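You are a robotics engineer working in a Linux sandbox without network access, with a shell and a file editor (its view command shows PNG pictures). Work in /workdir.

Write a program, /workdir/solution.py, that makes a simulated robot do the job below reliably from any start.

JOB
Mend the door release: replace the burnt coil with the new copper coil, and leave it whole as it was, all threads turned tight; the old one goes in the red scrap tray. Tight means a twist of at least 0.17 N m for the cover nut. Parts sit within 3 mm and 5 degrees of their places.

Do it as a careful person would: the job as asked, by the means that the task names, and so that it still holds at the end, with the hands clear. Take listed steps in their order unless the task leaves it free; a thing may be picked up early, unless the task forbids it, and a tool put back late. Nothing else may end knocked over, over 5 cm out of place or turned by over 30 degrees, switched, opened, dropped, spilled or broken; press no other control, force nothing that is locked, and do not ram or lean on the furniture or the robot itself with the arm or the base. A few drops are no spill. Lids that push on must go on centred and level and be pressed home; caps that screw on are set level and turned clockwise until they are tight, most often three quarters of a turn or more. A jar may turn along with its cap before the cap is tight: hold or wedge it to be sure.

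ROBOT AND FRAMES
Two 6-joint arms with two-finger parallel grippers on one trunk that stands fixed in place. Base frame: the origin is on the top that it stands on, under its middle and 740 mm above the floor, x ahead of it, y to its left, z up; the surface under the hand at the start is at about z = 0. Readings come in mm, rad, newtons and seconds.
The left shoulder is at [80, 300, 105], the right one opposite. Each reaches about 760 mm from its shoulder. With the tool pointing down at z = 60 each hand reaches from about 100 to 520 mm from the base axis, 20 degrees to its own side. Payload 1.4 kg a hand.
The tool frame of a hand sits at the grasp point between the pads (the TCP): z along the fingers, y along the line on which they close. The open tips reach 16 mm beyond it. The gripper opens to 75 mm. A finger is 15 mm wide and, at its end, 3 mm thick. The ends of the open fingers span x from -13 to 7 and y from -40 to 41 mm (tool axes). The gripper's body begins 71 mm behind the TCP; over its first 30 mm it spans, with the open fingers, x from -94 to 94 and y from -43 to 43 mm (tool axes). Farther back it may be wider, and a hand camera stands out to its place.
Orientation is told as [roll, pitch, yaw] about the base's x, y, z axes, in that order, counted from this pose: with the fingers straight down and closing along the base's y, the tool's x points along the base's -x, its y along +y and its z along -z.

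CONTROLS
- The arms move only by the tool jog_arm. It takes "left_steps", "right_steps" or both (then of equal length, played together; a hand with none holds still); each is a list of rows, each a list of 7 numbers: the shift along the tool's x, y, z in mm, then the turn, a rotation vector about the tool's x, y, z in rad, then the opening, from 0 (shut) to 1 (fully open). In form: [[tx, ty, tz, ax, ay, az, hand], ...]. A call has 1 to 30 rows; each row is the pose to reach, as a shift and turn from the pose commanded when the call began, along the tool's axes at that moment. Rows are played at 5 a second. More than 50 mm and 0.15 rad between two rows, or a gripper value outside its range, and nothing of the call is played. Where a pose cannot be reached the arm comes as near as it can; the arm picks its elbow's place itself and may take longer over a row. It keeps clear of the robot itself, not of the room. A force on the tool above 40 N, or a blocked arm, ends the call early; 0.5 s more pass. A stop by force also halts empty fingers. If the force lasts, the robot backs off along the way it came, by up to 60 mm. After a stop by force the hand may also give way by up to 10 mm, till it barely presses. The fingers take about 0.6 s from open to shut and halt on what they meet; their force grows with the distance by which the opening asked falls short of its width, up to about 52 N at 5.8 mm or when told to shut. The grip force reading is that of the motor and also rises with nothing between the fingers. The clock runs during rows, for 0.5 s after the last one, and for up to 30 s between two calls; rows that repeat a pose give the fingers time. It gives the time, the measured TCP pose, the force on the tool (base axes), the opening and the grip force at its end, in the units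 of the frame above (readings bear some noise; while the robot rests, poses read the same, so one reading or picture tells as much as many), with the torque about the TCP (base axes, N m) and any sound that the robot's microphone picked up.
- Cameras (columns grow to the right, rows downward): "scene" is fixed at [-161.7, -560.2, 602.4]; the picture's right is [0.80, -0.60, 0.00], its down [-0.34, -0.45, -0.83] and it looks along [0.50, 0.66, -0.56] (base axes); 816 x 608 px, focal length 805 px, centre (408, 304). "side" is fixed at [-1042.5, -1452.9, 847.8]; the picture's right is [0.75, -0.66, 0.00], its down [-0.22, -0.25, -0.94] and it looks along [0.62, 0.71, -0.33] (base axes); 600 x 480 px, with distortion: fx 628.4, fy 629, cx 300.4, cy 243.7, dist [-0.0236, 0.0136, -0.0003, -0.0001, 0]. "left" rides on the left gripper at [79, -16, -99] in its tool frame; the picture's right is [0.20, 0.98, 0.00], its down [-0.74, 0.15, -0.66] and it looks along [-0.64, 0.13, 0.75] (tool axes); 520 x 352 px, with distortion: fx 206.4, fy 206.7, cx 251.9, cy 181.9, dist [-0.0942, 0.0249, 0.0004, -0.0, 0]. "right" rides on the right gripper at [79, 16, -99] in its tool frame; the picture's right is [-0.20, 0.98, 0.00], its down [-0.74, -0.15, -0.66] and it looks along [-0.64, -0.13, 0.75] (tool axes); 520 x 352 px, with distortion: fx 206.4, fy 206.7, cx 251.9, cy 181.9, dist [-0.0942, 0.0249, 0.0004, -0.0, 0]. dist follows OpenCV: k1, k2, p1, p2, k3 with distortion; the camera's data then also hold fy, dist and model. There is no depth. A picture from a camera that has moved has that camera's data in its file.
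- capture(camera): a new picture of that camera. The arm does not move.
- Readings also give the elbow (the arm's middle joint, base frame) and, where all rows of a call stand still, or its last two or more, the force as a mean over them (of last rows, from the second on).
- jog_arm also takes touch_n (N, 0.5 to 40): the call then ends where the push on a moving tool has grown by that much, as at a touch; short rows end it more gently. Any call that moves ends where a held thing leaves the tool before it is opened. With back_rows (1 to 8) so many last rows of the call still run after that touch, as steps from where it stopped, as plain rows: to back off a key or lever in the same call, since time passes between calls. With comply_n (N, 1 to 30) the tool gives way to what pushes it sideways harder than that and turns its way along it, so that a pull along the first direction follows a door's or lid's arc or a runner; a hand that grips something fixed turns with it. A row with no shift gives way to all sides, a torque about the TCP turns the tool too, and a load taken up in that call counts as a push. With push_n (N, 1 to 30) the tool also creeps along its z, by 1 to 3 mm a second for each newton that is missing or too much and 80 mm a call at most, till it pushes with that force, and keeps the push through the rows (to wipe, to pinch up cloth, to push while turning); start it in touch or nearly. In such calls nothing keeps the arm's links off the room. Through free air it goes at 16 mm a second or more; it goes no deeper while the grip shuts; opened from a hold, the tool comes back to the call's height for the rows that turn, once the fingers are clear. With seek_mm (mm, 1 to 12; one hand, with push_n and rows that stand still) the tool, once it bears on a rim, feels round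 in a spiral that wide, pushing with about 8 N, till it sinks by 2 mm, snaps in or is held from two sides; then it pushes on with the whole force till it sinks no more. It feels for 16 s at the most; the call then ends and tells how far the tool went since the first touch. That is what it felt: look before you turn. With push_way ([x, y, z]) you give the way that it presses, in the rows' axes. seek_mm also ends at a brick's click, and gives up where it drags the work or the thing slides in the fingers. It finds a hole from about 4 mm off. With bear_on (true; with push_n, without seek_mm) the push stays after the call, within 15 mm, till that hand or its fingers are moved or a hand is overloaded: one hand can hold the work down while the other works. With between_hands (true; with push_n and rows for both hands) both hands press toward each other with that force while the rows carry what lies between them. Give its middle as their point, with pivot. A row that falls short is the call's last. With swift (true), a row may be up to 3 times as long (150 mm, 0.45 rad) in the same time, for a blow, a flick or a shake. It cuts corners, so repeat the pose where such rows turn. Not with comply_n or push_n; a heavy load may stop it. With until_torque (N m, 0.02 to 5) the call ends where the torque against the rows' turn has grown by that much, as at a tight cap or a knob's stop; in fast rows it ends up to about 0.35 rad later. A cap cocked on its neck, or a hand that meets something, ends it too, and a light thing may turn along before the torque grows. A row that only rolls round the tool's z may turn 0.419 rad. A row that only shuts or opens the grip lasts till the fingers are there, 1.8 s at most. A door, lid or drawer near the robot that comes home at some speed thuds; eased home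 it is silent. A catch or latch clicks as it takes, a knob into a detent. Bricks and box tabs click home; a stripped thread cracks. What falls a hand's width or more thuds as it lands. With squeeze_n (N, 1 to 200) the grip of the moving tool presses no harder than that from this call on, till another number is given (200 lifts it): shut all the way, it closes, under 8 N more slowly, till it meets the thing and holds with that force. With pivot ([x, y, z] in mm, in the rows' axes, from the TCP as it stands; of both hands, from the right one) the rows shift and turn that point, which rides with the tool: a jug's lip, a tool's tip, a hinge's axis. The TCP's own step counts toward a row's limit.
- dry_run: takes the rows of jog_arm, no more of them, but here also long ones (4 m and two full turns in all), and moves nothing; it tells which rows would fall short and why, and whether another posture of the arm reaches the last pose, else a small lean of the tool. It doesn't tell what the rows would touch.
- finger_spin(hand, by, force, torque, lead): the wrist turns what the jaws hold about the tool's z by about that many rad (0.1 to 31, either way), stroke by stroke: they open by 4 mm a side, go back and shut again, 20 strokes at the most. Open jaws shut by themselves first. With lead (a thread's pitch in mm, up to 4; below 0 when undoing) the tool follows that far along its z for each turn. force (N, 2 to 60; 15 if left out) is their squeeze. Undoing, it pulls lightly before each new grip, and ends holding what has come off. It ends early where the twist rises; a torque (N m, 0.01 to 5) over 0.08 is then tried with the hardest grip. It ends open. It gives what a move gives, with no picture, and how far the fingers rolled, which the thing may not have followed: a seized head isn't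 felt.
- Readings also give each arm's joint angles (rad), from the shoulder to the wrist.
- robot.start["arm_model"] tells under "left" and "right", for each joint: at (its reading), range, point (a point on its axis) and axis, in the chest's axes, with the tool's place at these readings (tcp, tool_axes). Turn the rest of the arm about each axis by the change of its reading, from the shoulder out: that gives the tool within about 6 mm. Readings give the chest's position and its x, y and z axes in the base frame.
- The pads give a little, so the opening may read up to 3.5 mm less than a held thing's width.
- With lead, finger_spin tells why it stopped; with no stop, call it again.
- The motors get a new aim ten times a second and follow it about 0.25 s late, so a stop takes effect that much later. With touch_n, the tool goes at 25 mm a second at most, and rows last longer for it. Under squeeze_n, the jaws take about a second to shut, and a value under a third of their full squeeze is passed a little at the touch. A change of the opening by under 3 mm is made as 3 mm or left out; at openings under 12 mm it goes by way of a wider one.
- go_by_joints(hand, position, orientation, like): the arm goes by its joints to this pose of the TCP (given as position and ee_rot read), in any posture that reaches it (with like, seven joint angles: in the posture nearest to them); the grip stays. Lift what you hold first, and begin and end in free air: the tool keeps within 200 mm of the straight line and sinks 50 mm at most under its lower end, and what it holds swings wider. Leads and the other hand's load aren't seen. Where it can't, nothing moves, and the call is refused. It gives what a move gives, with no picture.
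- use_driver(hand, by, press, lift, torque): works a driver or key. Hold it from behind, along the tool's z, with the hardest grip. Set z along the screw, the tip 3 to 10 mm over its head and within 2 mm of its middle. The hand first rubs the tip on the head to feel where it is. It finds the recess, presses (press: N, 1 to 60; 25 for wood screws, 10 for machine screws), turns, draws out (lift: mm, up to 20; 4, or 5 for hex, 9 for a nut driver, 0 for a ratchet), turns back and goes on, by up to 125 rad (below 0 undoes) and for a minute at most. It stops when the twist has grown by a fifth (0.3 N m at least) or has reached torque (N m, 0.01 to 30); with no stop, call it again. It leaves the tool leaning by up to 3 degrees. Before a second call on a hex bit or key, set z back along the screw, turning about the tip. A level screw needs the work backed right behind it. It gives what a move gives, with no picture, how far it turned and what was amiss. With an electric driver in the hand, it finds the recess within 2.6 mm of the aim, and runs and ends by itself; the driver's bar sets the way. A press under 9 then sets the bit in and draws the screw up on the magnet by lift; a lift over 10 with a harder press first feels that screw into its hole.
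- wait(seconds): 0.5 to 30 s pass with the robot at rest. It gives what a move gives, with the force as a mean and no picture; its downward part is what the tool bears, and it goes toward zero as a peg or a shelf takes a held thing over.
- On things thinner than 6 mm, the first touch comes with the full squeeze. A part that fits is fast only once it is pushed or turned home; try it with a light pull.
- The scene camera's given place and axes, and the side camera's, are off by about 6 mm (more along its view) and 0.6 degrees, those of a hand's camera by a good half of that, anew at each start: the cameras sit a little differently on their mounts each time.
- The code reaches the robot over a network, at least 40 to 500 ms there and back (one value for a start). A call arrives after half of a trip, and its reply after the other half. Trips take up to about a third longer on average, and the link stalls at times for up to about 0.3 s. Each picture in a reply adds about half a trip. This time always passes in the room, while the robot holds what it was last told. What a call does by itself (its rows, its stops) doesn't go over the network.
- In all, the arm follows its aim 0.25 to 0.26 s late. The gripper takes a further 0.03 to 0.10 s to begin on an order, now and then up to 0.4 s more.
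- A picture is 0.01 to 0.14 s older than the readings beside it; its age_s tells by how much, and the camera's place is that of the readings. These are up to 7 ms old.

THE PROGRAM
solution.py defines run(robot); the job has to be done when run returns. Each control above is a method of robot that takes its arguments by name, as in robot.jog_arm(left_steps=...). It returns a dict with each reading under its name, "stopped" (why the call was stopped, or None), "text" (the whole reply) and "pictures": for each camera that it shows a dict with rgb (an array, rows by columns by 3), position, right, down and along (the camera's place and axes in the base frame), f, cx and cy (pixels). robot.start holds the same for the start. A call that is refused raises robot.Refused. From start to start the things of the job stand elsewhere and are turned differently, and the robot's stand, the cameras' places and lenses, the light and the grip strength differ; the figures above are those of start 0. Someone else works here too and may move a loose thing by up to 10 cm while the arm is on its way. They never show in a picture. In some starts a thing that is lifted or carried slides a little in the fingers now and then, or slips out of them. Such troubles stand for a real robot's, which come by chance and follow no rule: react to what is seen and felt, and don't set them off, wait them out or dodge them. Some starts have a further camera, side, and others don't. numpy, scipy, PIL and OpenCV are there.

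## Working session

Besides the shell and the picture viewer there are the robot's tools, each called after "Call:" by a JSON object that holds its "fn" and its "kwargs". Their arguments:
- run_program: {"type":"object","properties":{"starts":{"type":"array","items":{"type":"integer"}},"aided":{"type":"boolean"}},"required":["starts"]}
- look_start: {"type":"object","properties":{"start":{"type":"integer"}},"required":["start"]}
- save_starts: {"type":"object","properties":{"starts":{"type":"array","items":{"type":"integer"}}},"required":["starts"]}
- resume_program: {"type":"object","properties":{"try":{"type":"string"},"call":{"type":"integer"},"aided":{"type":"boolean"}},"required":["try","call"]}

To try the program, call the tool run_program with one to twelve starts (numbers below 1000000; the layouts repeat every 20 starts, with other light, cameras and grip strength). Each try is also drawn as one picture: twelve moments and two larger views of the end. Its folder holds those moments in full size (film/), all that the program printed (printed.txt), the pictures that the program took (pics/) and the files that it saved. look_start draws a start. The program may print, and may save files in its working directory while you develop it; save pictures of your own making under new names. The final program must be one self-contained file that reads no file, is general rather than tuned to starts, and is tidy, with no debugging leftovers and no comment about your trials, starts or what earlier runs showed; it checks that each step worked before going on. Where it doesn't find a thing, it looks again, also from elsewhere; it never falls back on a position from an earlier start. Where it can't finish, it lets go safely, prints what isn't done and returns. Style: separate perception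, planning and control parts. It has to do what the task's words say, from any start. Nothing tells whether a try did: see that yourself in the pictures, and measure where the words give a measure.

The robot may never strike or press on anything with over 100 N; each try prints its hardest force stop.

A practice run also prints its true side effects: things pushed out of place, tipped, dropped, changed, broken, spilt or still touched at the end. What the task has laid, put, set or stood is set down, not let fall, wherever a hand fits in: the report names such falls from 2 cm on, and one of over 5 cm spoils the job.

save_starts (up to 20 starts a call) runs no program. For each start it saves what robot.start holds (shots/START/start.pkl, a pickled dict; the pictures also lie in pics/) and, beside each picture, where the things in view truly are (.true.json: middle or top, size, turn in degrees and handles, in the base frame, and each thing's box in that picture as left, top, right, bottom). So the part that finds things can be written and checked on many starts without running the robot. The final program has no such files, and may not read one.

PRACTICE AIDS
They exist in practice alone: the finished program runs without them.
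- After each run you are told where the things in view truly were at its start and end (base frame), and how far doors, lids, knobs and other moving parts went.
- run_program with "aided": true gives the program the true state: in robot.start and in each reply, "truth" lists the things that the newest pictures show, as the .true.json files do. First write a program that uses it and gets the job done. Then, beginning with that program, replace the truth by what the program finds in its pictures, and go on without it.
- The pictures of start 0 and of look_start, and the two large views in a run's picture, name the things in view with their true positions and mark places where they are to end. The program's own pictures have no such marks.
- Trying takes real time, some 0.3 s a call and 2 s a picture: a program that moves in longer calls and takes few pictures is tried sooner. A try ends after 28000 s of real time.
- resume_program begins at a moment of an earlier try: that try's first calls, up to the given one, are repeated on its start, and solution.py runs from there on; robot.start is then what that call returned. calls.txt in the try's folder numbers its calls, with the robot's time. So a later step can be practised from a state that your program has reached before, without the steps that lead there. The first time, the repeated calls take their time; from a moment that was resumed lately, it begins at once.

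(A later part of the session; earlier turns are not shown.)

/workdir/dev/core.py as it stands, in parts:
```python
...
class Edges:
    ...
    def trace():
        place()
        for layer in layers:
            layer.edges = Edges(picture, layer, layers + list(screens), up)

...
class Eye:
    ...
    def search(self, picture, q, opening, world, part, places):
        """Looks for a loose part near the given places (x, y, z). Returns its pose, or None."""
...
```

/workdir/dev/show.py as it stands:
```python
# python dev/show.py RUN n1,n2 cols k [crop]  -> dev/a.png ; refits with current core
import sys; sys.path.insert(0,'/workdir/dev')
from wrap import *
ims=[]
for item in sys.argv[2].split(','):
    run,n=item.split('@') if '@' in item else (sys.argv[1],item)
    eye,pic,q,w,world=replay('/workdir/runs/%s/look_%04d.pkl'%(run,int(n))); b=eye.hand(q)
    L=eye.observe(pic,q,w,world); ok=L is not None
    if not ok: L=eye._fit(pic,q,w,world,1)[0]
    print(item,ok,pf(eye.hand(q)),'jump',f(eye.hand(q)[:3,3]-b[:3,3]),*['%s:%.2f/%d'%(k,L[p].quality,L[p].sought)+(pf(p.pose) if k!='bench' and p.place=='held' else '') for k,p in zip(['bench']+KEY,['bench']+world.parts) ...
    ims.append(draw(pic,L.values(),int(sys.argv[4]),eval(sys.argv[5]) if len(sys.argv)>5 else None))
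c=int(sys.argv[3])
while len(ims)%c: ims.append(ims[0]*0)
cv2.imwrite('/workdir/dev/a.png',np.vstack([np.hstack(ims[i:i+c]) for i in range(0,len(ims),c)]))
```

```bash
cd /workdir && for a in "22 404 456" "32 478 510"; do set -- $a; awk -F'[][]' -v a=$2 -v b=$3 '$2>=a && $2<=b' runs/024_start$1/trace.txt | grep -B1 -A2 -E "> press" | grep look | sed -E 's/ (nutA|cover|bar|tray|coil|burnt):[0-9.]+\/[0-9]+(err\([^)]*\))?//g; s/jump \([^)]*\)//; s/bench:/b:/' | cut -c1-200; done; python3 dev/show.py 024_start22 420,436 2 3 170,100,350,260
```

```text
[420] look (-0.4 -29.3 94.8)(-0.1 1.0 -89.2)  b:0.93/102 nutB:0.63/12HELD(1.8 0.1 -20.7)(-0.2 -0.8 0.0)at(-0.3 -30.8 74.1)(-0.2 0.1 -89.2)err(-0.3 -0.8 0.1)tilt1 0.2s
[422] look (-0.5 -29.0 92.3)(-0.1 0.9 -89.2)  b:0.94/99 nutB:0.67/13HELD(1.8 0.1 -20.7)(-0.2 -0.8 0.0)at(-0.4 -30.4 71.6)(-0.3 0.1 -89.2)err(0.6 -0.4 -0.4)tilt1 0.2s
[428] look (0.0 -29.7 96.3)(0.3 1.0 -89.1)  b:0.93/102 nutB:0.64/12HELD(1.9 0.1 -20.7)(-0.2 -1.0 0.0)at(0.3 -31.2 75.6)(0.1 -0.1 -89.1)err(0.2 -0.2 -0.4)tilt1 0.2s
[430] look (-0.8 -28.4 92.3)(0.0 1.0 -89.0)  b:0.94/99 nutB:0.68/12HELD(1.9 0.1 -20.7)(-0.3 -1.1 0.0)at(-0.6 -29.9 71.6)(-0.2 -0.1 -89.0)err(0.4 -0.8 -0.4)tilt1 0.2s
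[432] look (1.3 -30.2 95.3)(0.3 0.9 -89.1)  b:0.92/102 nutB:0.59/11HELD(1.9 0.1 -20.7)(-0.3 -1.2 0.0)at(1.5 -31.8 74.6)(0.0 -0.3 -89.1)err(0.5 -0.7 -0.4)tilt1 0.2s
[434] look (0.7 -29.1 92.3)(0.2 1.0 -89.1)  b:0.92/101 nutB:0.72/13HELD(1.9 0.1 -20.7)(-0.3 -1.3 0.0)at(0.9 -30.6 71.5)(-0.0 -0.3 -89.1)err(-0.1 -0.6 -0.5)tilt1 0.2s
[436] look (-1.1 -30.4 96.0)(0.2 1.3 -89.0)  b:0.94/106 nutB:0.63/11HELD(1.9 0.1 -20.7)(-0.3 -1.4 0.0)at(-0.8 -31.9 75.2)(-0.1 -0.1 -89.0)err(0.2 -0.9 -0.8)tilt1 0.3s
[438] look (-2.1 -29.9 92.3)(-0.0 1.3 -88.9)  b:0.92/102 nutB:0.69/12HELD(2.0 0.1 -20.8)(-0.3 -1.5 0.0)at(-1.9 -31.4 71.4)(-0.3 -0.2 -88.9)err(0.1 -0.4 -0.6)tilt1 0.2s
[444] look (-0.4 -28.7 95.7)(0.2 1.8 -89.2)  b:0.92/102 nutB:0.67/12HELD(2.0 0.1 -20.8)(-0.3 -1.7 0.0)at(-0.2 -30.1 74.9)(-0.1 0.1 -89.2)err(-0.1 -1.1 -0.1)tilt1 0.2s
[446] look (-0.5 -28.3 92.3)(0.2 1.8 -89.2)  b:0.93/98 nutB:0.69/12HELD(2.1 0.1 -20.8)(-0.3 -1.7 0.0)at(-0.3 -29.7 71.5)(-0.2 0.2 -89.2)err(0.7 -0.7 -0.5)tilt1 0.2s
[454] look (0.3 -31.8 97.1)(0.2 1.5 -89.3)  b:0.95/98 nutB:0.65/11HELD(2.1 0.1 -20.8)(-0.3 -1.8 0.0)at(0.5 -33.4 76.2)(-0.1 -0.3 -89.3)err(0.5 -0.3 -0.8)tilt1 0.2s
[456] look (0.2 -30.8 88.2)(0.1 1.8 -89.3)  b:0.96/91 nutB:0.71/12HELD(2.1 0.1 -20.8)(-0.3 -1.9 0.0)at(0.3 -32.2 67.3)(-0.2 -0.1 -89.3)err(0.4 -0.2 -0.7) 0.2s
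[486] look (0.6 -33.7 94.4)(0.1 -0.2 91.0)  b:0.89/114 nutB:0.79/13HELD(1.5 -0.2 -19.5)(0.2 0.5 0.0)at(0.7 -32.0 74.9)(0.3 0.2 91.0)err(0.8 1.0 -1.1) 0.2s
[488] look (0.2 -34.6 90.4)(0.2 -0.1 91.1)  b:0.88/115 nutB:0.81/15HELD(1.5 -0.2 -19.5)(0.2 0.6 0.0)at(0.3 -33.1 70.9)(0.4 0.4 91.1)err(1.4 1.0 -1.1) 0.2s
[492] look (-0.3 -34.5 95.6)(-0.2 -0.7 90.8)  b:0.89/115 nutB:0.79/13HELD(1.5 -0.2 -19.5)(0.3 0.7 0.0)at(-0.1 -32.8 76.2)(0.2 -0.0 90.8)err(0.9 1.2 -0.8)tilt1 0.2s
[494] look (-0.7 -35.3 90.3)(-0.1 -0.5 90.9)  b:0.90/141 nutB:0.81/15HELD(1.5 -0.1 -19.4)(0.3 0.8 0.0)at(-0.6 -33.7 70.9)(0.3 0.3 90.9)err(0.4 0.4 -1.1)tilt1 0.2s
[496] look (1.0 -34.2 94.2)(-0.4 -0.5 90.7)  b:0.88/114 nutB:0.83/14HELD(1.5 -0.1 -19.4)(0.3 0.8 0.0)at(1.2 -32.6 74.8)(-0.1 0.3 90.7)err(1.2 0.4 -1.2)tilt1 0.2s
[498] look (1.4 -33.8 90.3)(-0.4 -0.5 90.7)  b:0.89/108 nutB:0.81/15HELD(1.4 -0.1 -19.4)(0.4 0.9 0.0)at(1.7 -32.2 71.0)(-0.0 0.4 90.7)err(0.7 0.8 -1.0)tilt1 0.2s
[504] look (-1.7 -33.6 94.4)(-0.2 -0.8 90.9)  b:0.87/114 nutB:0.83/14HELD(1.4 -0.1 -19.3)(0.5 1.0 0.0)at(-1.5 -31.9 75.1)(0.2 0.1 90.9)err(0.5 1.1 -0.9)tilt1 0.2s
[506] look (-1.6 -34.1 90.3)(-0.2 -0.8 90.9)  b:0.87/115 nutB:0.81/15HELD(1.4 -0.1 -19.3)(0.5 1.0 -0.0)at(-1.5 -32.4 71.0)(0.3 0.2 90.9)err(0.6 0.6 -1.0)tilt1 0.2s
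[508] look (0.5 -32.7 93.3)(-0.2 -1.2 90.8)  b:0.89/103 nutB:0.79/13HELD(1.4 -0.1 -19.3)(0.6 1.0 -0.0)at(0.6 -30.9 74.0)(0.3 -0.2 90.8)err(0.7 1.0 -1.0)tilt2 0.2s
[510] look (-0.0 -32.5 86.3)(-0.0 -1.2 90.8)  b:0.89/100 nutB:0.82/15HELD(1.3 -0.1 -19.3)(0.5 1.1 0.0)at(0.1 -30.7 67.0)(0.5 -0.1 90.8)err(1.1 1.3 -1.0) 0.2s
420 True (-0.4 -29.3 94.8)(-0.1 1.0 -89.2) jump (0.1 0.1 -0.2) bench:0.93/102 nutA:0.77/32 nutB:0.63/12(1.8 0.1 -20.7)(-0.2 -0.8 0.0) cover:0.88/56
436 True (-1.1 -30.4 96.0)(0.2 1.3 -89.0) jump (-0.2 -0.0 -0.4) bench:0.94/106 nutA:0.81/33 nutB:0.63/11(1.9 0.1 -20.7)(-0.3 -1.4 0.0) cover:0.86/56
```

View /workdir/dev/a.png

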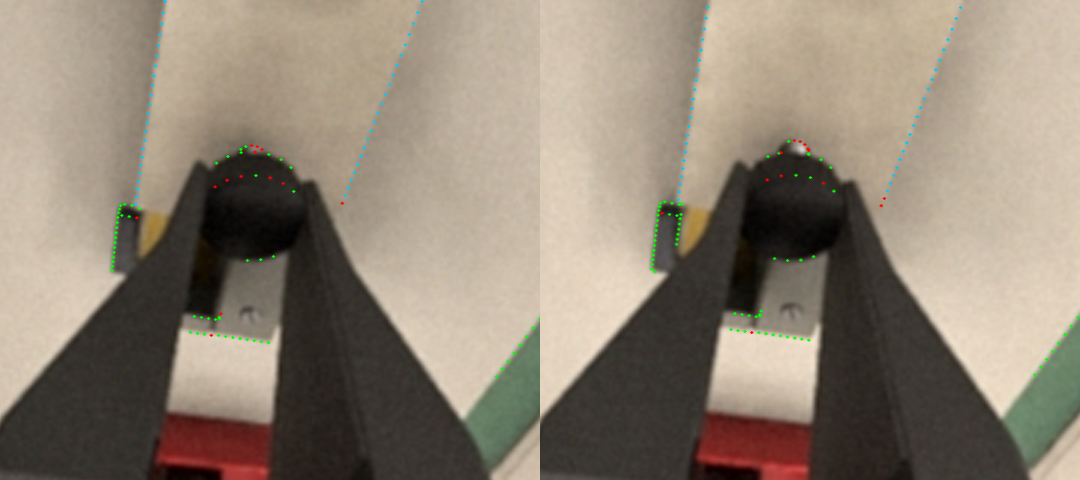

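```bash
cd /workdir && python3 - <<'E'
import glob,re,collections,numpy as np
Q=collections.defaultdict(list); W=collections.defaultdict(list)
for r in sorted(glob.glob('runs/024*')):
    if r[-2:] in('29','30'): continue
    for l in open(r+'/trace.txt'):
        if '] look' in l:
            for k,q,n,rest in re.findall(r'(nutA|nutB|cover|bar|tray|coil|burnt):([0-9.]+)/(\d+)(\S*)',l):
                if rest.startswith('HELD'): continue
                Q[k[:3]].append((float(q),int(n),r[-2:],l[1:l.index(']')]))
        m=re.search(r"squeeze_n': (\d+)\} t \S+ w ([0-9.]+)",l)
        if m: W[round(float(m[2])/4)].append(float(m[2]))
for k,v in Q.items():
    print(k,len(v),end=': ')
    for lo,hi in((4,8),(8,15),(15,25),(25,50),(50,999)):
        a=np.array([x[0] for x in v if lo<=x[1]<hi])
        if len(a): print('%d-%d n%d <.2:%d <.3:%d <.45:%d med %.2f |'%(lo,hi,len(a),(a<.2).sum(),(a<.3).sum(),(a<.45).sum(),np.median(a)),end=' ')
    print(); print('   ',[x for x in v if x[1]>=15 and x[0]<.3][:14])
for k,v in sorted(W.items()): print(k,len(v),min(v),np.median(v),max(v))
E
```

```text
nut 2093: 4-8 n56 <.2:1 <.3:1 <.45:5 med 0.62 | 8-15 n153 <.2:0 <.3:0 <.45:0 med 0.73 | 15-25 n183 <.2:0 <.3:0 <.45:0 med 0.81 | 25-50 n1692 <.2:0 <.3:0 <.45:0 med 0.87 | 
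    []
cov 1340: 4-8 n9 <.2:2 <.3:2 <.45:2 med 0.58 | 8-15 n19 <.2:0 <.3:0 <.45:0 med 0.78 | 15-25 n64 <.2:0 <.3:0 <.45:0 med 0.83 | 25-50 n468 <.2:0 <.3:0 <.45:0 med 0.85 | 50-999 n780 <.2:17 <.3:17 <.45:49 med 0.88 | 
    [(0.06, 52, '32', '306'), (0.02, 74, '33', '241'), (0.02, 75, '33', '243'), (0.01, 76, '33', '245'), (0.04, 75, '33', '247'), (0.03, 75, '33', '249'), (0.05, 116, '33', '252'), (0.03, 74, '33', '273'), (0.06, 74, '33', '281'), (0.04, 78, '33', '283'), (0.04, 76, '33', '296'), (0.05, 76, '33', '298'), (0.03, 75, '33', '306'), (0.01, 75, '33', '319')]
tra 267: 4-8 n15 <.2:0 <.3:0 <.45:3 med 0.67 | 8-15 n34 <.2:0 <.3:0 <.45:1 med 0.70 | 15-25 n16 <.2:0 <.3:0 <.45:10 med 0.34 | 25-50 n3 <.2:0 <.3:0 <.45:1 med 0.51 | 50-999 n199 <.2:0 <.3:0 <.45:0 med 0.75 | 
    []
coi 295: 4-8 n9 <.2:1 <.3:1 <.45:4 med 0.46 | 8-15 n6 <.2:2 <.3:2 <.45:3 med 0.54 | 15-25 n14 <.2:1 <.3:2 <.45:2 med 0.66 | 25-50 n134 <.2:4 <.3:5 <.45:6 med 0.85 | 50-999 n124 <.2:22 <.3:23 <.45:25 med 0.73 | 
    [(0.09, 53, '25', '12'), (0.04, 78, '25', '18'), (0.2, 42, '25', '20'), (0.19, 48, '25', '27'), (0.17, 50, '25', '34'), (0.17, 48, '25', '41'), (0.16, 50, '25', '48'), (0.05, 68, '25', '55'), (0.16, 51, '25', '62'), (0.17, 52, '25', '70'), (0.15, 52, '25', '78'), (0.15, 52, '25', '86'), (0.09, 86, '25', '101'), (0.07, 64, '25', '103')]
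bar 280: 4-8 n12 <.2:0 <.3:0 <.45:2 med 0.61 | 8-15 n10 <.2:0 <.3:1 <.45:2 med 0.66 | 15-25 n19 <.2:0 <.3:0 <.45:0 med 0.82 | 25-50 n28 <.2:0 <.3:0 <.45:0 med 0.87 | 50-999 n211 <.2:0 <.3:0 <.45:0 med 0.92 | 
    []
bur 135: 4-8 n5 <.2:3 <.3:3 <.45:5 med 0.14 | 8-15 n6 <.2:2 <.3:6 <.45:6 med 0.23 | 15-25 n2 <.2:0 <.3:1 <.45:2 med 0.29 | 25-50 n26 <.2:0 <.3:1 <.45:16 med 0.42 | 50-999 n96 <.2:0 <.3:2 <.45:8 med 0.58 | 
    [(0.26, 27, '23', '201'), (0.27, 50, '28', '205'), (0.25, 15, '36', '206'), (0.28, 52, '38', '203')]
4 22 15.0 15.1 15.4
5 235 21.4 21.8 21.9
6 241 22.0 22.1 25.9
13 22 53.7 53.8 53.9
14 1 54.0 54.0 54.0
```

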